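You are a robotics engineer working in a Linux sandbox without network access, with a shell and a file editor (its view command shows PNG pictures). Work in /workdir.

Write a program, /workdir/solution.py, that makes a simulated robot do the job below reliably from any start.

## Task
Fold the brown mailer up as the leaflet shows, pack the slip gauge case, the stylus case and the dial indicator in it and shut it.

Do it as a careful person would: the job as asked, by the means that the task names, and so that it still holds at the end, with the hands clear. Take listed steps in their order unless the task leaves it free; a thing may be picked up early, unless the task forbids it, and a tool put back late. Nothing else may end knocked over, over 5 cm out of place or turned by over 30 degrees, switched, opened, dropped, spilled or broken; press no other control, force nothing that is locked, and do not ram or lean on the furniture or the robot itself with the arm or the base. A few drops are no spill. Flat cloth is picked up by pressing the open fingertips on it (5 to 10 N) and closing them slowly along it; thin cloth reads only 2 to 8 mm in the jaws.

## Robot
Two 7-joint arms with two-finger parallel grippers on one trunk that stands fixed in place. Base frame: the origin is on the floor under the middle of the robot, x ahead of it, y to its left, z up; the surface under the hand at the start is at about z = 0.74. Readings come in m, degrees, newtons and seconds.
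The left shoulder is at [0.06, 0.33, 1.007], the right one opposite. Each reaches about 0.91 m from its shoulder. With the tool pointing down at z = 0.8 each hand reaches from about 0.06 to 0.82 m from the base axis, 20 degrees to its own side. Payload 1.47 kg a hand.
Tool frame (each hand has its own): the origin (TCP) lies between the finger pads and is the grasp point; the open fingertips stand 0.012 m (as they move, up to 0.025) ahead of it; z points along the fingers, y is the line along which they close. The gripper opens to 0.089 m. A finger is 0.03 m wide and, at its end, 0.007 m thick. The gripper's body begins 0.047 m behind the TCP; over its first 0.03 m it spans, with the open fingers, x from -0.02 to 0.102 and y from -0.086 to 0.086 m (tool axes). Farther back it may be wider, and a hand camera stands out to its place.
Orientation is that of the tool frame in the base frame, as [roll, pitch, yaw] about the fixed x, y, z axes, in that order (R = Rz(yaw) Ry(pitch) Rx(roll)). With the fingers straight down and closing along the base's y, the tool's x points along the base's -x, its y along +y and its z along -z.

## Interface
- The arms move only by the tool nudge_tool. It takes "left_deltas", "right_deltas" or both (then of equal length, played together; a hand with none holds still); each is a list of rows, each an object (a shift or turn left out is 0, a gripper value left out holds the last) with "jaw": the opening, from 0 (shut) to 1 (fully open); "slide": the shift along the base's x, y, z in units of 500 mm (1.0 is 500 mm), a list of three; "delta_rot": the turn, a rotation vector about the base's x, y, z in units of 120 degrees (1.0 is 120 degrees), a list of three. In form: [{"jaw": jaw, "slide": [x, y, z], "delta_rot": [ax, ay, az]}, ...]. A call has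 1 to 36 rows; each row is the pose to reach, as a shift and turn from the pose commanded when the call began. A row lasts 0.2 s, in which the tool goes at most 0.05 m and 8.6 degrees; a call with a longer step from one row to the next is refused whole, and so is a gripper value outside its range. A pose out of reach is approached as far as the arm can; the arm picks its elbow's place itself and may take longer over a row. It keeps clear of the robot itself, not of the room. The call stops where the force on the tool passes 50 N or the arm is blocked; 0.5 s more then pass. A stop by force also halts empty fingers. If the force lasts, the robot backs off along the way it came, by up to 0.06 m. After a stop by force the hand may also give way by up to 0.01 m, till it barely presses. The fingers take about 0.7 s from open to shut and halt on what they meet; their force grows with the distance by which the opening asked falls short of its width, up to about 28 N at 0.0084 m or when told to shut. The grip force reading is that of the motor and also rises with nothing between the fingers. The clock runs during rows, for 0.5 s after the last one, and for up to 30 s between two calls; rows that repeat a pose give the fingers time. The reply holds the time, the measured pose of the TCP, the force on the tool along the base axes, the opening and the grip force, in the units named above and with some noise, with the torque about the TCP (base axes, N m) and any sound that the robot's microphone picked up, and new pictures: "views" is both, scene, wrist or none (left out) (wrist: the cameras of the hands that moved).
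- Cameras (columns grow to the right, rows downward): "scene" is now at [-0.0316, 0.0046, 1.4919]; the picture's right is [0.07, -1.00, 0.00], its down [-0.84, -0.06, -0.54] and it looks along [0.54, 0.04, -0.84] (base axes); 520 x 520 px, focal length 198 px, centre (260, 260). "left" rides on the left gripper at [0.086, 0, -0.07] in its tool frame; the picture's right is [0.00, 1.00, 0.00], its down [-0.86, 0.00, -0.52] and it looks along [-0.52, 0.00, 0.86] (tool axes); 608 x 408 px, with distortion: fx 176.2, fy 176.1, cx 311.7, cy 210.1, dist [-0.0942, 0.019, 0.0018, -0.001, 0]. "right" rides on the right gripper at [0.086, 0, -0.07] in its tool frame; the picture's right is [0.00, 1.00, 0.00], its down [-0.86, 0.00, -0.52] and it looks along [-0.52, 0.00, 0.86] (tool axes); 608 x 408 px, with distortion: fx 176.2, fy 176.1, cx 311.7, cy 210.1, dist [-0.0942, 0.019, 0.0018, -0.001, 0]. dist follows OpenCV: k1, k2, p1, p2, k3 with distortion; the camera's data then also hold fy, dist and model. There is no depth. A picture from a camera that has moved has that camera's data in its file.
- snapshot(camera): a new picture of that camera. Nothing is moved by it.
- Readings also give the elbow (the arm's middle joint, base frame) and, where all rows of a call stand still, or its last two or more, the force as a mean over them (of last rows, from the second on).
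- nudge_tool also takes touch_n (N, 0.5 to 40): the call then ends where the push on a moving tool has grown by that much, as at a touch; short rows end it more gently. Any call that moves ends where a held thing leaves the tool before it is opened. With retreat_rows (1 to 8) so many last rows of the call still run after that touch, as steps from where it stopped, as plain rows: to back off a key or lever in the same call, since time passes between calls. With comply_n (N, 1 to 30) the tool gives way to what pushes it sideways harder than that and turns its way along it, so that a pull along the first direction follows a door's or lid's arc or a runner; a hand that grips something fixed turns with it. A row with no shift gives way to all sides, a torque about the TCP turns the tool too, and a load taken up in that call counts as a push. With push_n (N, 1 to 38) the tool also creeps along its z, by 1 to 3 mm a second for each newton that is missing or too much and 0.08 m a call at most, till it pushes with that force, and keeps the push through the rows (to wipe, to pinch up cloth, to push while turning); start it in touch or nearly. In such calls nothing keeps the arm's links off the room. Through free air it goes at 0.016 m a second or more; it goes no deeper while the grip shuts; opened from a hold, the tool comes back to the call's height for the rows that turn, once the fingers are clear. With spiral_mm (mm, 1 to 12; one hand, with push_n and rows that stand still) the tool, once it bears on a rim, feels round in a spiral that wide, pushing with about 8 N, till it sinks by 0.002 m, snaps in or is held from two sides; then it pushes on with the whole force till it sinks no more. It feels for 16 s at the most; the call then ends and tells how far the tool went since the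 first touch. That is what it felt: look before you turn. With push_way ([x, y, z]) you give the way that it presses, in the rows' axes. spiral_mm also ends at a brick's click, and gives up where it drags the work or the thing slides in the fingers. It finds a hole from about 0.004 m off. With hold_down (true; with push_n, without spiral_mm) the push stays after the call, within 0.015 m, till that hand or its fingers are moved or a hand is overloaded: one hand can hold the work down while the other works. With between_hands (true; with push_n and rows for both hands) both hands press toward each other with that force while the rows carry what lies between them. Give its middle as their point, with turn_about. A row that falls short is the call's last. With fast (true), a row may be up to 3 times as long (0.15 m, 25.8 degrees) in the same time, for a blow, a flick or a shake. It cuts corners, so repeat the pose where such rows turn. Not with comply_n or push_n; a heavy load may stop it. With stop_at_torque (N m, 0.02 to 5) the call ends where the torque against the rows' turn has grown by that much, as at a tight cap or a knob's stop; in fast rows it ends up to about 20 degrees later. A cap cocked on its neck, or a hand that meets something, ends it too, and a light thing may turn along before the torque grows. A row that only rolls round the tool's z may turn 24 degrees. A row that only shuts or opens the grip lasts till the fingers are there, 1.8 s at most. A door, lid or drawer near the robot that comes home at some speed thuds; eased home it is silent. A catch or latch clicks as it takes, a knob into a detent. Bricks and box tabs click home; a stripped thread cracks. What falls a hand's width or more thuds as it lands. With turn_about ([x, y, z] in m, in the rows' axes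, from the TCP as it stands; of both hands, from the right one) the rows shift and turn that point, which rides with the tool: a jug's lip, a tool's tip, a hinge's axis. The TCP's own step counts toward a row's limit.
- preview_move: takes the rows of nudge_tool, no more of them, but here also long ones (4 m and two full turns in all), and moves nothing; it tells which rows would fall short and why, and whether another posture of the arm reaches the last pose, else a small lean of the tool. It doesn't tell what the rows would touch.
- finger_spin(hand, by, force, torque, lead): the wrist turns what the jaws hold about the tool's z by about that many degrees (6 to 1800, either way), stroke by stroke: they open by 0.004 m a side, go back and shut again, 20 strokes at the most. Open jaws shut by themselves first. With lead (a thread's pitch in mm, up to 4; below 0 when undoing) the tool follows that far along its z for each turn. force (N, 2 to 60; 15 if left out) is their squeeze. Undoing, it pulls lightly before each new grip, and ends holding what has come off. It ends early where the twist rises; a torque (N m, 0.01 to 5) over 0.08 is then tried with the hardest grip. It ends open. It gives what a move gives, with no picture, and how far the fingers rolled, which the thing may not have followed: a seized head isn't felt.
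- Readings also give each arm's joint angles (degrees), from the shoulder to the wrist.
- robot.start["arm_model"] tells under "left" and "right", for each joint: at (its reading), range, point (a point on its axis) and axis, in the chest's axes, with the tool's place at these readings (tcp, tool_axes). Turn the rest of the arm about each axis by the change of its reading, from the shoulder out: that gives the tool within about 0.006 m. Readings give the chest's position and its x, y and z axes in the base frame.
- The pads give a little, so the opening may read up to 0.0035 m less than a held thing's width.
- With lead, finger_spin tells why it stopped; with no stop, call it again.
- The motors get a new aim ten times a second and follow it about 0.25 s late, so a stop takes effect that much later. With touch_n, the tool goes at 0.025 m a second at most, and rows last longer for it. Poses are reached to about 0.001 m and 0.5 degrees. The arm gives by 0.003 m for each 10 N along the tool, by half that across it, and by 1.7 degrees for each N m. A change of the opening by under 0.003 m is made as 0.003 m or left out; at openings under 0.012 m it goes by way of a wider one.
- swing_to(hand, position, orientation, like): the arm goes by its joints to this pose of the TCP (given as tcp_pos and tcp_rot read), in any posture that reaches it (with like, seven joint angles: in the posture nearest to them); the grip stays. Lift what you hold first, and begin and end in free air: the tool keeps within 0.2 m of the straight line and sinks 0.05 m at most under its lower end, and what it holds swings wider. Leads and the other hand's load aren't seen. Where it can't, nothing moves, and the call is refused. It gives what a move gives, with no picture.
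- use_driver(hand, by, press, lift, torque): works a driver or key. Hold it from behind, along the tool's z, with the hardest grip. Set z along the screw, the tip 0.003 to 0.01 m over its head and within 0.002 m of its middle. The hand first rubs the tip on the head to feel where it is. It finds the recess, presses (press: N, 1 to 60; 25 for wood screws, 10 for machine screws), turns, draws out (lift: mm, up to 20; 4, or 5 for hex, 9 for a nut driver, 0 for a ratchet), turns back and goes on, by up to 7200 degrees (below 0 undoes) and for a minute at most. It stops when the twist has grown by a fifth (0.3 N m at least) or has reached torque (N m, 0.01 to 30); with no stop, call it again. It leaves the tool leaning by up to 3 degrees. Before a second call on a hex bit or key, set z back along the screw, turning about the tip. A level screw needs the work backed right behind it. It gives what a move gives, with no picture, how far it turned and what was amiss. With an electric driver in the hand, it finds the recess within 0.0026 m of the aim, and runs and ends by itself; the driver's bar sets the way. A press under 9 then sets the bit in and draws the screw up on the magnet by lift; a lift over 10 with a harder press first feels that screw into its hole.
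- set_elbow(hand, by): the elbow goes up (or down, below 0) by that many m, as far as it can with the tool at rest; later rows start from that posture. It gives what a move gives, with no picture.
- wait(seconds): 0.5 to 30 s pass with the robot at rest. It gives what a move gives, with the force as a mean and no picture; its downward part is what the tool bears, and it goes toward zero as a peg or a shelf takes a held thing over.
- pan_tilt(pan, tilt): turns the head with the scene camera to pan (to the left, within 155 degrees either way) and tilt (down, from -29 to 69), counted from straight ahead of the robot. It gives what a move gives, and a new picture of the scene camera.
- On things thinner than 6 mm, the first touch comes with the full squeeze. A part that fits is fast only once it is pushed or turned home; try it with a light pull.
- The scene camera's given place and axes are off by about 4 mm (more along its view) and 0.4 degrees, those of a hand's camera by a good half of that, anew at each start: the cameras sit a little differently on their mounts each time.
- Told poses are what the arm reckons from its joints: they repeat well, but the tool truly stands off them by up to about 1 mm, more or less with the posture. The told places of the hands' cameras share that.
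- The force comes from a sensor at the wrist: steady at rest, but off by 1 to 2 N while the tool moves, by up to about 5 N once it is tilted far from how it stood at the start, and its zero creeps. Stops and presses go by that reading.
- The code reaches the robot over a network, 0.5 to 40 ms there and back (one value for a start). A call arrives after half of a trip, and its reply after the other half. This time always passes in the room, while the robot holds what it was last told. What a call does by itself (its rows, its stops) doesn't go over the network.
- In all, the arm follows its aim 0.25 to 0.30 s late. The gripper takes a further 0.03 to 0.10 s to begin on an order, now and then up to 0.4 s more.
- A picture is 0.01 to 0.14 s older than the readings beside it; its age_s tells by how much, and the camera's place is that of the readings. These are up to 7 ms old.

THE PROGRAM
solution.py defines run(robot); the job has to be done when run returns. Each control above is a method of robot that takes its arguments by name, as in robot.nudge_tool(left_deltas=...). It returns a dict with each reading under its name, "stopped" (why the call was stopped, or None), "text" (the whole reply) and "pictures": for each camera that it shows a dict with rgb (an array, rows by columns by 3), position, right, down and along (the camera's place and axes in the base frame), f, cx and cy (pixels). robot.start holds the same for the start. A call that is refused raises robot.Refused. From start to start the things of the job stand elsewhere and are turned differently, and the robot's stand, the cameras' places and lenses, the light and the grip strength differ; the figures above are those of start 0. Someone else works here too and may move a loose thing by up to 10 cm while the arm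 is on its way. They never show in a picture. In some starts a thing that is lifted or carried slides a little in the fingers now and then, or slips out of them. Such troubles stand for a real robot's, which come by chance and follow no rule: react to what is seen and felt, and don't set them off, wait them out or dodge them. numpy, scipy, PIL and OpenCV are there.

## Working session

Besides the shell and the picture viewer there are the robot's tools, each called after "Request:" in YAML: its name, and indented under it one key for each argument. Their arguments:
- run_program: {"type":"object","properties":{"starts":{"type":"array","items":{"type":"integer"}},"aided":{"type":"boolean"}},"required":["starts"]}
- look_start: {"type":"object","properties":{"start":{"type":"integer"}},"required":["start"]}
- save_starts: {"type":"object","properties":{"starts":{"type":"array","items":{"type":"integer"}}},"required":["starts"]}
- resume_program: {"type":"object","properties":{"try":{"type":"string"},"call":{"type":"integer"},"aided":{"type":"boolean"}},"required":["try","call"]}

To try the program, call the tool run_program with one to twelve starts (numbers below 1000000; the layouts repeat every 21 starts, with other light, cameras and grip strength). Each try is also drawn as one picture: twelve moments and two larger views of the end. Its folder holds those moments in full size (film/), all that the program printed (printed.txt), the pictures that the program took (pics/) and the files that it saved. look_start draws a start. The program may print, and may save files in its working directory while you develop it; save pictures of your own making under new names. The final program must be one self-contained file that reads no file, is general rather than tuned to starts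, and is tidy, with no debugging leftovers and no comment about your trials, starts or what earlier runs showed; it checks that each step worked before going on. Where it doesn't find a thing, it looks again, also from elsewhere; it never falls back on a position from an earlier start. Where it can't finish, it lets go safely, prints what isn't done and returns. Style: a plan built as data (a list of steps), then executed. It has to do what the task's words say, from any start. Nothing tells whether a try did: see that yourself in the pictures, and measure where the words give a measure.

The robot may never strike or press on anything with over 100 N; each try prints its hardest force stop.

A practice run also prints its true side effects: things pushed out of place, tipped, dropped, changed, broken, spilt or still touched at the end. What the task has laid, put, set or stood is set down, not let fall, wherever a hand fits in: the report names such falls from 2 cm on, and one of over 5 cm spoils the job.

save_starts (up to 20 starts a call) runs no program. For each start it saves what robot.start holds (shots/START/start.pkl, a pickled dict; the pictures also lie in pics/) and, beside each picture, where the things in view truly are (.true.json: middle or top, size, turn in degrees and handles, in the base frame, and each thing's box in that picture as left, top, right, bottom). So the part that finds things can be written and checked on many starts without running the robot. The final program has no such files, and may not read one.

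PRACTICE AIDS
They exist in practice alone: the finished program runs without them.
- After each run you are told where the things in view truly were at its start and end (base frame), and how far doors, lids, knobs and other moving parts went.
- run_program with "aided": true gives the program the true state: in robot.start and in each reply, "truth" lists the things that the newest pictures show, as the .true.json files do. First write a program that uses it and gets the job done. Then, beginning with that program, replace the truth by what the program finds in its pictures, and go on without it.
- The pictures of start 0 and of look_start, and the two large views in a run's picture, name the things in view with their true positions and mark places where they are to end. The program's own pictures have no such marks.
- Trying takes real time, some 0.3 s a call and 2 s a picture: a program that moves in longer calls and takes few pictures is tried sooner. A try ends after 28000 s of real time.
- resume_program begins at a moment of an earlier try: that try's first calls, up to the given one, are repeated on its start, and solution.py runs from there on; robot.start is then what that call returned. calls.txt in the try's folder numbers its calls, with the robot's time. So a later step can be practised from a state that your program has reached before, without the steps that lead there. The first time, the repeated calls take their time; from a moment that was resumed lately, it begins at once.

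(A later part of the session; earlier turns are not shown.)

```bash
cd /workdir; timeout 60 python3 dev/sum.py 072 | grep -v '^moves' | cut -c1-200 | head -120
```

```text
## 072_start230
0 site [495. -10. -90.] 316 0
3   astray left [ 9.  -1.7  4.7] 1.3 0.6 174.9
3   astray left [2.9 1.4 1.1] 0.4 0.2 182.9
8 checked 88.1 87.6 t365 L(-95,-0,11)F(-0,-0,1)w3 R(214,-26,20)F(0,-1,-1)w0 B(0,-4,3;0)t1 riw=7 row=14 rwt=7 
12 checked 87.9 87.7 t400 L(-214,-25,20)F(-1,-1,-0)w0 R(95,-25,36)F(1,-1,1)w10 B(0,-3,3;0)t1 liw=7 low=13 lwt=8 riw=89 
17   packed slip gauge case (array([59.,  2., 12.]), 90, 0)
18   packed stylus case (array([20.,  1., 11.]), -91, 0)
19   packed dial indicator (array([-35.,  -6.,  11.]), 90, 0)
21 NOTE skew -0.12431728195532799
24 entered t598 L(-25,-22,85)F(-1,-2,3)w44 R(94,11,71)F(1,-2,14)w0 B(-0,4,1;-1) lid=67 riw=89 rwt=90 tf=119  QLIM
25 NOTE lid 65.24173113701829 85.72667030452457
25 END real 1435
## 072_start231
0 site [495. -10. -90.] 316 0
3   astray left [ 8.8 -0.9  3.7] 1.4 0.3 114.5
3 push t118 L(-30,-132,0)F(-3,-15,7)w0 R(-16,52,4)F(1,5,21)w0 B(-3,10,1;-1) fw=3 
8 checked 86.4 85.9 t301 L(-93,-2,12)F(-0,-1,0)w3 R(214,-24,20)F(1,-0,-0)w0 B(1,-1,3;0)t1 riw=7 row=14 rwt=8 
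12 checked 87.1 86.5 t336 L(-214,-25,20)F(-0,0,-1)w0 R(95,-25,35)F(1,-0,0)w10 B(1,1,4;-1)t1 liw=7 low=13 lwt=7 
17   packed slip gauge case (array([59.,  3., 12.]), 90, 0)
18   packed stylus case (array([19.,  3., 11.]), -90, 0)
19   packed dial indicator (array([-34.,  -2.,  11.]), 91, 0)
21   fit 6 [501.4 -11.7 -90.2   5.3  48.8  45.2] [0.4 0.5 0.3 0.4 1.3 2.1] 289 101
21   fit 5 [501.5 -11.5 -90.1   5.4  47.5  49.8] [0.4 0.5 0.3 0.4 2.1 1.5] 274 88
21   fit 5 [501.4 -11.7 -90.2   5.4  48.8  45.3] [0.4 0.5 0.3 0.4 1.3 2.1] 288 101
21 NOTE skew 0.0
21 tilted t489 L(-86,-19,90)F(2,-2,2)w3 R(87,-20,88)F(-1,-1,0)w3 B(2,5,3;1)t1 llw=90 rlw=92 
24 entered t529 L(-25,-21,85)F(1,-3,3)w45 R(94,12,71)F(2,-1,14)w0 B(-0,7,1;-1) lid=67 tf=116  QLIM
25 NOTE lid 64.74150853616754 85.31459132312588
25 END real 1328
## 072_start232
0 site [495. -10. -90.] 364 0
1   hover slip gauge case [ 483. -230.  -74.] None [ 415. -288.  105.] [  1.   6.  12. 134.  -2.  40. -91.]
3   astray left [ 9.  -1.3  5.2] 1.3 0.4 144.3
8 checked 87.9 87.6 t331 L(-94,1,12)F(0,1,1)w3 R(214,-26,20)F(2,0,-1)w0 B(1,-1,3;0)t1 riw=7 row=14 rwt=8 
12 checked 88.2 87.4 t367 L(-215,-25,20)F(-1,0,-0)w0 R(96,-24,35)F(1,-0,0)w10 B(0,1,3;0)t1 liw=7 low=13 lwt=7 
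17   packed slip gauge case (array([58.,  4., 12.]), -90, 0)
18   packed stylus case (array([19.,  3., 11.]), -89, 0)
19   packed dial indicator (array([-36.,   8.,  11.]), -98, 0)
20 pinched t521 L(-107,39,146)F(-3,1,-0)w3 R(107,38,146)F(3,0,0)w3 B(-1,3,2;-4) llw=54 rlw=46 
21   fit 6 [500.7  -8.9 -93.3   3.8  49.4  49.1] [0.4 0.5 0.3 0.5 2.  2.3] 266 66
21 NOTE skew -3.2474747146746807
24 entered t568 L(-25,-21,85)F(-1,-2,3)w45 R(93,11,72)F(3,-1,14)w0 B(-1,7,1;-1) lid=67 tf=117  QLIM
25 NOTE lid 65.44173113701822 85.78247151033689
25 END real 1392
## 072_start233
0 site [495. -10. -90.] 364 0
3   astray left [ 8.6 -2.   4.4] 1.4 0.7 131.4
3 push t136 L(-30,-131,0)F(-1,-14,6)w0 R(-16,52,4)F(1,5,21)w0 B(-1,9,1;-0) fw=3 
8 checked 88.7 88.6 t318 L(-96,2,12)F(-1,-1,1)w3 R(214,-25,19)F(2,-0,-0)w0 B(-1,0,3;0)t1 riw=7 row=13 rwt=7 
12 checked 89.0 88.6 t354 L(-214,-26,19)F(0,-1,-0)w0 R(95,-25,35)F(2,0,0)w10 B(0,0,3;0)t1 liw=7 low=13 lwt=8 
17   packed slip gauge case (array([58.,  4., 12.]), -90, 0)
18   packed stylus case (array([19.,  3., 11.]), -90, 0)
19   packed dial indicator (array([-34.,  -3.,  11.]), 90, 0)
21 NOTE skew 0.24896827856096593
24 entered t551 L(-24,-22,84)F(1,-3,4)w44 R(94,11,71)F(1,-0,14)w0 B(-1,7,1;-2) lid=68 riw=89 tf=116  QLIM
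25 NOTE lid 64.94143433558281 86.11729888747374
25 END real 1424
## 072_start234
0 site [470. -10. -90.] 260 0
3   astray left [ 8.  -1.8  4.1] 1.0 0.5 143.6
8 checked 87.8 87.7 t332 L(-93,1,11)F(-2,1,2)w3 R(214,-25,20)F(-0,-2,-1)w0 B(1,-1,3;0)t1 riw=7 row=14 rwt=8 
12 checked 88.1 87.9 t367 L(-215,-24,20)F(-2,-0,-1)w0 R(95,-25,35)F(1,0,-0)w10 B(0,0,3;0)t1 liw=7 low=13 lwt=8 
17   packed slip gauge case (array([59.,  2., 12.]), -90, 0)
18   packed stylus case (array([19.,  4., 11.]), -89, 0)
19   packed dial indicator (array([-35.,  11.,  11.]), -90, 0)
21 NOTE skew -1.4907333785171915
22 astride t539 L(-86,-21,87)F(-0,-0,-0)w3 R(57,-63,158)F(-1,-4,-2)w40 B(1,6,2;0)t1 liw=90 lwt=90 lid=51 
23 folded t558 L(-25,-33,124)F(-1,2,2)w74 R(57,-70,134)F(-1,-6,-2)w3 B(-0,3,1;0) lwt=90 tf=40 
25 NOTE lid 64.54165693643336 85.58019397464433
25 END real 1465
## 072_start235
0 site [495. -10. -90.] 316 0
1   items {'slip': array([ 514., -476.,  -56.]), 'styl': None, 'dial': array([488., 449., 237.])}
1   items {'slip': array([ 515., -477.,  -56.]), 'styl': None, 'dial': array([488., 450., 237.])}
1   items {'slip': array([ 513., -476.,  -56.]), 'styl': None, 'dial': array([487., 449., 237.])}
1   items {'slip': array([ 514., -477.,  -56.]), 'styl': None, 'dial': array([487., 449., 237.])}
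1   items {'slip': array([ 515., -477.,  -56.]), 'styl': None, 'dial': array([487., 449., 237.])}
1   items {'slip': array([ 514., -477.,  -56.]), 'styl': None, 'dial': array([488., 449., 237.])}
3 arc t171 L(-32,-128,20)F(-2,-13,-1)w0 R(-15,51,4)F(1,5,21)w0 B(-1,9,1;-1) fw=18 
3   astray left [ 9.  -0.6  4.4] 1.3 0.4 171.8
3 push t177 L(-30,-131,0)F(-1,-13,6)w0 R(-15,51,4)F(1,5,21)w0 B(-1,9,1;-1) fw=2 
4 eased t217 L(-28,-7,5)F(-4,-4,22)w0 R(91,181,75)F(1,0,0)w0 B(-4,5,1;3) bw=41 rlw=3 
8 checked 87.6 87.1 t362 L(-95,0,13)F(-1,1,3)w3 R(215,-25,20)F(1,-0,-2)w0 B(1,-2,3;0)t1 riw=7 row=13 rwt=8 
12 checked 88.4 88.0 t398 L(-214,-25,19)F(0,-0,-1)w0 R(96,-24,35)F(0,0,-0)w10 B(1,-1,3;0)t1 liw=7 low=13 lwt=7 
17   packed slip gauge case (array([59.,  2., 12.]), -90, 0)
18   packed stylus case (array([20.,  6., 11.]), -90, 0)
19   packed dial indicator (array([-35.,   8.,  11.]), -91, 0)
21 NOTE skew -0.350034026741497
24 tucked t593 L(-25,-15,102)F(0,-3,1)w43 R(94,12,71)F(1,-0,14)w0 B(-0,8,1;-2) lid=58 tf=115 
24 entered t595 L(-24,-21,84)F(-1,-1,3)w44 R(93,12,71)F(1,-1,15)w0 B(-0,8,1;-2) lid=68 tf=114  QLIM
24 turned t597 L(-24,-39,98)F(-0,1,4)w71 R(94,12,71)F(2,-0,15)w0 B(-0,8,1;-2) lid=70 tf=103 
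24 pressed t602 L(-24,-38,67)F(0,5,8)w72 R(93,12,71)F(1,-0,15)w0 B(-0,8,1;-2) lid=91 tf=89 
24   astray left [-5.2  0.4 -6.2] 1.1 1.0 604.0
25 NOTE lid 64.94165693643345 85.4561548114996
25 END real 1507
## 072_start236
0 site [495. -10. -90.] 308 0
1   items {'slip': array([ 467., -483.,  -57.]), 'styl': array([ 586., -479.,  -54.]), 'dial': None}
3   astray left [ 8.7 -1.6  4.6] 1.2 0.5 115.6
3 push t120 L(-30,-132,-0)F(-2,-15,5)w0 R(-16,51,5)F(1,5,21)w0 B(-2,9,1;-0)  
3   astray left [2.8 0.1 0.7] 0.3 0.4 124.7
8 checked 89.1 88.6 t304 L(-95,1,12)F(-0,0,1)w3 R(214,-26,20)F(1,0,-1)w0 B(1,-1,3;0)t1 riw=7 row=14 rwt=8 
12 checked 88.7 87.8 t340 L(-214,-25,20)F(-2,0,-0)w0 R(96,-24,36)F(2,-0,-0)w10 B(0,1,4;0)t1 liw=7 low=13 lwt=7 
17   packed slip gauge case (array([59.,  5., 12.]), 90, 0)
18   packed stylus case (array([19.,  3., 11.]), 90, 0)
19   packed dial indicator (array([-33.,  10.,  11.]), -90, 0)
20 <run_path>.Trouble: the fingers do not get astride the wings
20 failed t489 L(-117,64,165)F(-0,0,0)w66 R(118,63,163)F(0,0,0)w66 B(0,-0,1;0)  
20 pinched t530 L(-108,43,146)F(-3,1,0)w3 R(107,42,147)F(3,0,-0)w3 B(0,4,2;-5) llw=55 rlw=45 
21 NOTE skew -4.423915259435034
22 astride t547 L(-87,-24,82)F(1,1,1)w3 R(58,-63,158)F(0,0,0)w40 B(0,5,2;1) lid=52 
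23 straddled t560 L(-26,-26,135)F(-0,0,0)w75 R(57,-64,158)F(-0,-0,2)w3 B(1,5,1;1) 
24 entered t575 L(-25,-21,85)F(-0,-2,4)w44 R(94,11,72)F(1,0,14)w0 B(0,7,1;-1) lid=67 tf=116  QLIM
25 NOTE lid 64.24169403720612 85.99261562124768
25 END real 1438
## 072_start237
0 site [495. -10. -90.] 312 0
1 STOP stopped in row 7 (right hand): the held thing left the tool; the commanded pose is now the measured one
1 <run_path>.Trouble: the slip gauge case slipped out of the fingers
```

```bash
cd /workdir/src && sed -n 1,440p e_job.py | grep -v '#D$'
```

```text
# ---------------------------------------------------------------- the job

SQUARE = -90.0
PIVOT = np.array([0., 30, 0])
SLIP = 0.6
ELBOW_ROOM = rectangle(-380, 390, -190, 150), rectangle(0, 390, 150, 285)
LOOKOUTS = ((420, 220, 330), (560, 330, 300), (380, 420, 280), (600, 150, 330))
EASY_REACH = 650
AT_REST, LEANING, NEARLY_UPRIGHT, UPRIGHT = 67, 76, 88.5, 89
PACKING_LEAN = 10
ROOM_TO_TURN = 280
CLEAR_OF_FLAPS = np.array([-86, -54]), np.array([86, 62])
WING_BITE, LID_TILT = 50, 55


class Job:
    def __init__(self, robot):
        self.arms, self.eyes = Arms(robot), Eyes(robot)
        self.place = self.site = self.chart = None
        self.folds = {name: 0 for name in PANELS}
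        self.lying = {}
        self.slid = 0

    # -------- moving in the mailer's frame

    @property
    def axes(self):
        return turn(UP, self.place[2])

    def at(self, tip, R, opening=0., on=np.eye(4)):
        """The point that puts the fingertips there, in the mailer's frame as moved by on."""
        T = lying(self.place) @ on
        R = T[:3, :3] @ R
        return carry(T, tip) - R[:, 2] * tips_ahead(opening), R, opening

    def panel(self, name, **folds):
        return folded({**self.folds, **{key.replace('_', ' '): angle for key, angle in folds.items()}})[name]

    def local(self, point):
        return carry(np.linalg.inv(lying(self.place)), point)

    def tip(self, hand):
        p, R = self.arms.pose(hand)
        return self.local(p + R[:, 2] * tips_ahead(self.arms.opening(hand)))

    def shifted(self, hand, by, jaw=None):
        return self.arms.goal[hand][0] + self.axes @ np.asarray(by, float), None, jaw

    def moved(self, hand, T):
        p, R = self.arms.goal[hand]
        return carry(T, p), T[:3, :3] @ R, None

    def go(self, hand, *points, **options):
        return self.arms.move({hand: points}, **options)

    def press(self, hand, force, way=-UP, rows=5, **options):
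        self.go(hand, *[STAY] * rows, push_n=force, push_way=(self.axes @ unit(way)).tolist(), **options)

    def hold_down(self, hand, spot, R, force=22):
        low = CARD + 15 * abs(R[2, 0]) + 4 * abs(R[2, 1])
        self.go(hand, self.at([*spot, low + 30], R), self.at([*spot, low + 2], R))
        self.go(hand, self.at([*spot, low - 5], R), touch_n=3, step=1.4)
        self.press(hand, force, hold_down=True, rows=3)

    def lift(self, *hands, by=45):
        self.arms.move({hand: [self.shifted(hand, by * UP), STAY] for hand in hands})
        self.arms.sync(*hands)

    def vantage(self, hand):
        return self.at([SIDE[hand] * 145, -60, 180], from_front(0) @ turn(UP, 15 * SIDE[hand]), FULL)

    def aside(self, hand):
        return self.at([SIDE[hand] * 290, -40, 200], from_front(0) @ turn(UP, 35 * SIDE[hand]), FULL)

    def elbows_up(self):
        for hand in HANDS:
            self.arms.swing(hand, 'elbow up', self.lookout(hand, *LOOKOUTS[0])[1])

    def recentre(self, hand):
        """Draws the mailer, which that hand holds, to the work place."""
        self.go(hand, self.moved(hand, lying(self.site) @ np.linalg.inv(lying(self.place))), step=15)
        self.place = self.site.copy()

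    # -------- looking

    def parts(self):
        return mailer_parts(self.place, self.folds)

    def locate(self, views, free=(), odds=3.5):
        """Finds the mailer and the angles of the free folds in the views; tells whether they bear that out."""
        def shape(values):
            return mailer_parts(values[:3], {**self.folds, **dict(zip(free, values[3:]))})

        def guesses():
            angles = [self.folds[name] for name in free]
            if self.place is not None:
                yield [[*self.place, *angles]] + [[*self.place, angle, *angles[1:]] for angle in range(5, 90, 20) if free]
                yield [[*place, *angles] for place in search_mailer(views, self.folds, self.place, (125, 125, 40))]
            yield [[*place, *angles] for place in search_mailer(views, self.folds, (560, -40, 0), (200, 275, 180))]
        for group in guesses():
            fits = [fit(views, shape, guess, [12, 12, 5] + [8] * len(free)) for guess in group]
            values, doubt = max(fits, key=lambda found: merit(views, shape(found[0])))
            agree, against = votes(views, shape(values))
            if agree > 50 and agree > odds * against and doubt[:3].max() < 2:
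                self.place = np.array([*values[:2], wrapped(values[2])])
                self.folds.update(zip(free, values[3:]))
                return True
        return False

    def look(self, *hands, free=()):
        """Looks at the mailer from above with these hands, and again from higher up if it isn't found."""
        self.arms.move({hand: [self.vantage(hand), STAY] for hand in hands})
        views = self.eyes.views(*hands)
        if not self.locate(views, free):
            self.arms.move({hand: [self.shifted(hand, [SIDE[hand] * 60, -30, 110]), STAY] for hand in hands})
            views = self.eyes.views('scene', *hands)
            require(self.locate(views, free), 'the mailer is not to be seen in the state that it should be in')
        return views

    def note_items(self, views, names, radius=160):
        """Notes where these things lie, within that radius of where they were; gives those that the views don't show."""
        found = {name: find_item(views, ITEMS[name], self.parts(), self.chart.near(self.lying[name], radius) if name in self.lying else 1)
                 for name in names}
        self.lying.update({name: place for name, place in found.items() if place is not None})
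        return [name for name, place in found.items() if place is None]

    def lookout(self, hand, x, y, height):
        return np.array([x, -SIDE[hand] * y, TABLE + height]), turn(UP, -15 * SIDE[hand]) @ DOWN, FULL

    def seek(self, name):
        for lookout, radius in zip(LOOKOUTS, (160, 160, 400, 1000)):
            for hand in HANDS:
                self.go(hand, *self.detour(hand, self.lookout(hand, *lookout)), STAY)
            if not self.note_items(self.eyes.views('scene', *HANDS), [name], radius):
                return
        raise Trouble(f'the {name} is not to be seen')

    def survey(self):
        """Finds the blank, the things to pack and a work place that is clear of the leaflet."""
        views = [View(picture, camera, self.eyes.casts, self.eyes.mounts) for camera, picture in self.arms.robot.start['pictures'].items()]
        self.lying = {}
        self.elbows_up()
        for lookout in LOOKOUTS:
            self.arms.move({hand: [self.lookout(hand, *lookout), STAY] for hand in HANDS})
            fresh = self.eyes.views('scene', *HANDS)
            views += fresh
            if self.locate(fresh, odds=0.7) and self.eyes.calibrate(fresh, self.place):
                break
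        else:
            raise Trouble('the blank is not to be seen')
        for name in self.note_items(fresh, ITEMS):
            self.seek(name)
        self.chart = Chart(views)
        self.chart.add(self.parts() + [ITEMS[name].parts(place)[0] for name, place in self.lying.items()])
        needed = at_height(np.vstack([filling(rectangle(-420, 420, -60, 155), 15), filling(rectangle(-170, 170, 155, 260), 15),
                                      filling(rectangle(-105, 105, 260, 330), 15)]), 0)
        sites = [np.array([x, y, SQUARE]) for x in range(460, 531, 5) for y in range(-120, 41, 10) if x > self.chart.front + 75]
        require(sites, 'the table is too far away')
        self.site = min(sites, key=lambda site: length((site[:2] - (495, -10)) * (1, 0.6))
                        + 20 * (~self.chart.free(carry(lying(site), needed))).sum())

    # -------- making room and sliding the blank to the work place

    def route(self):
        """The places through which the blank slides to the work place, the way round that keeps clear of the leaflet."""
        start, end = (carry(lying(place), PIVOT)[:2] for place in (self.place, self.site))
        short = wrapped(self.site[2] - self.place[2])
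        routes = []
        for by in (short, short - np.sign(short) * 360) if abs(short) > 120 else (short,):
            shares = np.linspace(0, 1, 25)
            yaws = self.place[2] + by * shares
            routes.append(np.array([[*(start + (end - start) * share - (turn(UP, yaw) @ PIVOT)[:2]), yaw] for share, yaw in zip(shares, yaws)]))

        def hindrances(route):
            specks = np.vstack([part for place in route for part in mailer_parts(place, {}, SPECKS)])
            return (~self.chart.free(specks[specks[:, 0] > self.chart.front + 10])).sum() + 0.2 * np.ptp(route[:, 2])
        return min(routes, key=hindrances)

    def taken(self):
        """Points of the table that the blank or the hands are going to sweep."""
        room = at_height(np.vstack([filling(zone, 25) for zone in ELBOW_ROOM]), 0)
        swept = [part for place in self.route()[::2] for part in mailer_parts(place, {}, SPECKS)]
        return np.vstack([carry(lying(self.site), room), *swept])[:, :2]

    def in_the_way(self, name, taken):
        item = ITEMS[name]
        outline = np.vstack([item.outline, [item.stem, 0]])
        corners = carry(lying(self.lying[name]), at_height(outline, 0))[:, :2]
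        return np.linalg.norm(corners[:, None] - taken, axis=2).min() < 20 or length(self.from_shoulder(self.lying[name])) > EASY_REACH

    def hand_for(self, place):
        return 'left' if place[1] > self.site[1] else 'right'

    def from_shoulder(self, place):
        return place[:2] - self.arms.links[self.hand_for(place)].shoulder

    def park(self, name, taken):
        """Sets the thing down at the nearest spot that is out of the way."""
        spots = lattice(np.arange(max(self.chart.front + 60, 380), 720, 15), np.arange(self.chart.right + 50, self.chart.left - 50, 10))
        around = at_height(filling(rectangle(-45, 90, -45, 45), 15), 0)
        others = [place[:2] for other, place in self.lying.items() if other != name]
        spots = [spot for spot in spots if np.linalg.norm(taken - spot, axis=1).min() > 78 and length(self.from_shoulder(spot)) < EASY_REACH - 15
                 and all(length(spot - other) > 115 for other in others) and self.chart.free(around + [*spot, 0]).all()]
        require(spots, f'there is no room to put the {name} aside')
        spot = min(spots, key=lambda spot: length(spot - self.lying[name][:2]) + 0.5 * length(spot - (520, 0)))
        hand, _, lean = self.pick(name, outward=True)
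        place = np.array([*spot, -SIDE[hand] * 55])
        above, near, lowest = (self.grip(name, place, lean, height) for height in (26, 7, -4))
        self.go(hand, self.shifted(hand, 26 * UP), *self.round_to(hand, above), near, step=30)
        self.set_down(hand, name, lowest, 8)
        self.lying[name] = place
        self.lift(hand, by=70)

    def stroke(self):
        """Slides the blank a part of its way under two fingertips, which go further than it does."""
        route = self.route()
        start, end = (carry(lying(place), PIVOT) for place in (route[0], route[-1]))
        by = route[-1, 2] - route[0, 2]
        share = 1 / np.ceil(max(abs(by) / 48, length(end - start) / 70)) / SLIP
        shift, by = (end - start) * share, by * share

        def fingertip(hand, part, height):
            s = SIDE[hand]
            R = aim([0, s * sin(8), -cos(8)], [-cos(20), s * sin(20), 0])
            spot = start + shift * (part - 0.5 * (1 - SLIP)) + turn(UP, by * (part - 0.5)) @ [0, -s * 115, CARD + height]
            return spot - R[:, 2] * tips_ahead(0), R, 0
        parts = np.linspace(0, 1, 2 + int((length(shift) + 2 * abs(by)) / 12))[1:]
        push = dict(push_n=4, push_way=(-UP).tolist())
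        self.arms.move({hand: [fingertip(hand, 0, 70), fingertip(hand, 0, 3)] for hand in HANDS})
        self.arms.move({hand: [STAY] * 3 for hand in HANDS}, **push)
        self.arms.move({hand: [(self.arms.goal[hand][0] + fingertip(hand, part, 0)[0] - fingertip(hand, 0, 0)[0], None, None) for part in parts]
                        for hand in HANDS}, **push)
        self.lift(*HANDS, by=40)
        centre, yaw = start + shift * SLIP, self.place[2] + by * SLIP
        self.place = np.array([*(centre - turn(UP, yaw) @ PIVOT)[:2], yaw])

    def at_work_place(self):
        return length(self.place[:2] - self.site[:2]) < 20 and abs(wrapped(self.place[2] - SQUARE)) < 6

    def make_room(self):
        """Puts aside what is in the way and slides the blank to the work place, looking again before each move."""
        for _ in range(16):
            self.arms.move({hand: [*self.round_to(hand, self.lookout(hand, 470, 230, 240)), STAY] for hand in HANDS})
            views = self.eyes.views(*HANDS)
            require(self.locate(views) or self.locate(self.eyes.views('scene', *HANDS)), 'the blank is not to be seen')
            self.note_items(views, ITEMS)
            taken = self.taken()
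            blocking = [name for name in ITEMS if self.in_the_way(name, taken)]
            if blocking:
                self.park(max(blocking, key=lambda name: abs(self.lying[name][1])), taken)
            elif self.at_work_place():
                return
            else:
                self.stroke()
        raise Trouble('the blank does not come to the work place')

    def calibrate(self):
        """Learns how the hand cameras sit, from views of the blank with each hand turned two ways."""
        self.elbows_up()
        views = self.look(*HANDS)
        for hand in HANDS:
            s, other = SIDE[hand], OTHER[hand]
            self.arms.move({hand: [self.at([s * 10, 30, 170], aim(-UP, [-s, 0.3, 0]), FULL), STAY, STAY], other: [self.aside(other)]})
            views += self.eyes.views(hand)
            self.go(hand, self.vantage(hand))
        require(self.eyes.calibrate(views, self.place), 'the views of the blank do not agree')

    # -------- the front and back walls

    def raise_front_wall(self):
        """Buckles the front wall up by its edge while the floor is held down, and bends it well past upright.

        A first, short buckle leaves the edge off the table, where the finger gets a better hold of it.
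        """
        x, spot, forward = -30, (-15, 42), np.array([0., 1, 0])
        R, hold = from_front(0), aim([-0.6 * sin(25), -0.8 * sin(25), -cos(25)], [-0.9, 0.4, 0])
        edge = np.array([x, -HALF_Y - WALL, 0.4])

        def arc(angle):
            return np.array([0, -WALL * cos(angle), WALL * sin(angle)])

        def buckle(*angles):
            self.go('left', self.at(edge - 20 * forward + 3 * UP, R), self.at(edge - 19 * forward + UP, R), self.at(edge - 18 * forward, R))
            self.go('left', self.at(edge - 8 * forward, R), touch_n=2, step=1.4)
            self.press('left', 13, forward)
            for first, last in zip(angles, angles[1:]):
                self.go('left', *[self.shifted('left', arc(angle) - arc(first)) for angle in np.linspace(first, last, 5)[1:]],
                        push_n=13, push_way=(self.axes @ -unit(arc((first + last) / 2 - 5))).tolist())

        def behind(angle):
            if angle < 90:
                return self.at([x, -HALF_Y - 15 - MID - WALL * cos(angle), np.interp(angle, (35, 90), (14, 45))], R)
            leaning = from_front(np.interp(angle, (100, 140), (0, 15)))
            return self.at(carry(self.panel('front wall', front_wall=angle), [x, -HALF_Y - 46, 0]) + 15 * leaning[:, 0], leaning)
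        self.look(*HANDS, free=['front wall'])
        flat = self.folds['front wall'] < 20
        if flat and not self.at_work_place():
            self.make_room()
            self.look(*HANDS)
        self.arms.move({'right': [self.at([60, 50, 110], hold), self.at([*spot, 50], hold)],
                        'left': [self.at(edge + [-70, -30, 110], R), self.at(edge - 24 * forward + 50 * UP, R)]})
        self.hold_down('right', spot, hold)
        if flat:
            buckle(0, 10, 22)
            self.go('left', self.at(edge - 19 * forward + 10 * UP, R), step=7)
            buckle(0, 30, 62)
            self.go('left', self.shifted('left', [0, -20, -4]), self.shifted('left', [0, -42, -6]), STAY, step=12)
            self.arms.sync('left')
            self.place[:2] += (self.axes @ (self.tip('right') - [*spot, 0]))[:2]
        self.go('left', self.at(edge - 18 * forward + 14 * UP, R), *[behind(angle) for angle in np.linspace(35, 137, 11)])
        self.go('left', *[behind(angle) for angle in (120, 100, 80, 60)], self.at([x, -125, 95], R), step=25)
        self.lift('right', by=70)
        self.folds['front wall'] = AT_REST
        self.look(*HANDS, free=['front wall'])
        require(self.folds['front wall'] > 52, 'the front wall does not stay up')
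        self.folds['front wall'] = min(self.folds['front wall'], AT_REST)

    def wall_pinch(self, hand, angle, depth=28, opening=0):
        """The point astride the front wall, with the hand leaning inward so that the wrist stays bent."""
        x, lean = {'left': (-35, -5), 'right': (62, 8)}[hand]
        R = aim([sin(lean), cos(lean), 0], [-SIDE[hand], 0, 0])
        return self.at([x, -HALF_Y - WALL + depth, MID], R, opening, self.panel('front wall', front_wall=angle))

    def take_front_wall(self, hand, angle):
        """Pinches the front wall, sets it to that angle and draws the mailer to the work place."""
        first = self.folds['front wall'] + 9
        self.go(hand, self.wall_pinch(hand, first, -40, 40), self.wall_pinch(hand, first, 28, 40))
        self.go(hand, self.wall_pinch(hand, first))
        require(1.5 < self.arms.opening(hand) < 6, 'the front wall is not between the fingers')
        self.place = self.site.copy()
        self.go(hand, self.wall_pinch(hand, angle), step=15)

    def leave_front_wall(self, hand):
        self.go(hand, self.wall_pinch(hand, LEANING), *[self.wall_pinch(hand, LEANING, 28, 40)] * 3, self.wall_pinch(hand, LEANING, -30, 40))

    def tilted(self, hand, angle, crease=HALF_X):
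        """The point at which that hand has rolled the mailer onto a crease on its own side."""
        s = SIDE[hand]
        return self.moved(hand, about(carry(lying(self.place), [s * crease, 0, 0]), self.axes @ [0, s, 0], angle))

    def raise_back_wall(self):
        """Gets a finger under the lid and bends the back wall well past upright while the blank is held down."""
        def behind(angle):
            R = from_side(1, np.interp(angle, (12, 32), (66, 88)))
            on = self.panel('back wall', back_wall=angle)
            face = on[:3, 2]
            return self.at(carry(on, [np.interp(angle, (20, 40), (100, 90)), HALF_Y + 145, 0]) - R[:, 0] * 15 * np.clip(face[2] * 4, -1, 1) - R[:, 1] * 5 * np.sign(face @ R[:, 1]), R)
        low = from_side(1, 66)
        self.look(*HANDS, free=['back wall', 'lid'])
        if self.folds['back wall'] < 25:
            self.go('right', self.at([220, 60, 150], from_side(1, 30)))
            self.take_front_wall('left', LEANING)
            self.go('right', self.at([200, 205, 80], low), self.at([170, 205, 18], low))
            self.go('left', self.tilted('left', 9, HALF_X + WALL))
            self.go('right', self.at([100, 205, 18], low))
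            self.leave_front_wall('left')
            self.go('left', self.at([-30, -10, 90], from_side(-1, 10)))
            self.hold_down('left', (-30, -10), from_side(-1, 10))
            self.go('right', *[behind(angle) for angle in (15, 25, 35, 45, 55, 64, 73, 82, 90, 80, 70, 60, 50, 38)])
            self.lift('left', by=100)
            self.folds['back wall'] = 39
            self.look('left', free=['back wall'])
            require(self.folds['back wall'] > 25, 'the finger does not get under the lid')
        else:
            p, R, _ = behind(self.folds['back wall'] - 20)
            self.go('right', self.at([260, 0, 170], from_side(1, 40)), (p + self.axes @ [110, 0, 0], R, 0), (p, R, 0))
        self.go('left', self.at([-187, -10, 100], from_side(-1, 42)))
        self.hold_down('left', (-187, -10), from_side(-1, 42), 28)
        self.go('right', *[behind(angle) for angle in (*range(55, 136, 10), 141, 146, 150)])
        self.arms.wait(7)
        self.go('right', *[behind(angle) for angle in np.linspace(140, 70, 10)])
        self.go('right', self.shifted('right', [110, 10, 0]), self.at([240, 0, 170], from_side(1, 45)))
        self.lift('left', by=100)
        self.folds.update({'back wall': 78, 'lid': 5})
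        self.look(*HANDS, free=['back wall', 'lid'])
        require(self.folds['back wall'] > 70, 'the back wall does not stay up')

    # -------- the ears

    def fold_ear(self, hand, wall):
        """Pushes the ear in from behind, then squeezes it flat against its wall so that it springs back to square.

        At the back wall the hand comes in tipped forward, so that its camera passes in front of the lid's wing.
        Tells whether the fingers felt the ear on the wall.
        """
        s, w = SIDE[hand], {'front': -1, 'back': 1}[wall]
        on = folded({f'{wall} wall': UPRIGHT})[f'{wall} wall']
        R = aim([-s * sin(68), -w * cos(68), 0], [-s * cos(68), w * sin(68), 0])

        def go(first, *legs):
            self.go(hand, *[self.at([s * (EAR_CREASE + out), w * (HALF_Y + 32), MID + (inner + outer) / 2],
                                    turn([1, 0, 0], tipped * (w > 0)) @ R, inner - outer, on) for out, inner, outer, tipped in ramp(first, *legs)])
        go((85, -28, -28, 0), (1, 85, -28, -28, 0), (1, 45, -28, -28, 0), (2, 45, 0, 0, 0), (1, 41, 13, 13, 5), (1, 32, 25, 25, 10),
           (3, 20, 33, 33, 14), (3, 18, 38, -24, 14), (1, 18, 38, -24, 14), (2, -7, 38, -24, 14), (3, -7, 38, -5, 14))
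        go((-7, 38, -5, 14), (2, -25, 36, -4, 12), (6, -25, 3.5, -1.5, 0), (6, -25, 3.5, -1.5, 0))
        felt = self.arms.opening(hand) > 5.6
        go((-25, 3.5, -1.5, 0), (6, -25, 36, -2.5, 5), (2, -7, 38, -4, 10), (2, 30, 38, -7, 10), (2, 85, 38, -7, 0))
        return felt

    def fold_ears(self, hand):
        """Folds both ears on that side while the other hand holds the front wall upright."""
        self.look(*HANDS, free=['back wall', 'lid'])
        self.go(hand, self.at([SIDE[hand] * 230, -60, 140], from_side(SIDE[hand], 35)))
        self.take_front_wall(OTHER[hand], NEARLY_UPRIGHT)
        for wall in ('front', 'back'):
            ear = f'{hand} {wall} ear'
            require(self.folds[ear] or self.fold_ear(hand, wall), f'the {ear} does not fold')
            self.folds[ear] = 93
        self.go(hand, self.at([SIDE[hand] * 210, -20, 130], from_side(SIDE[hand], 45)))
        self.leave_front_wall(OTHER[hand])

    def square_up(self):
        """Pinches the tips of both left ears, with the walls leaning alike, and pushes them down till the walls stand.
```

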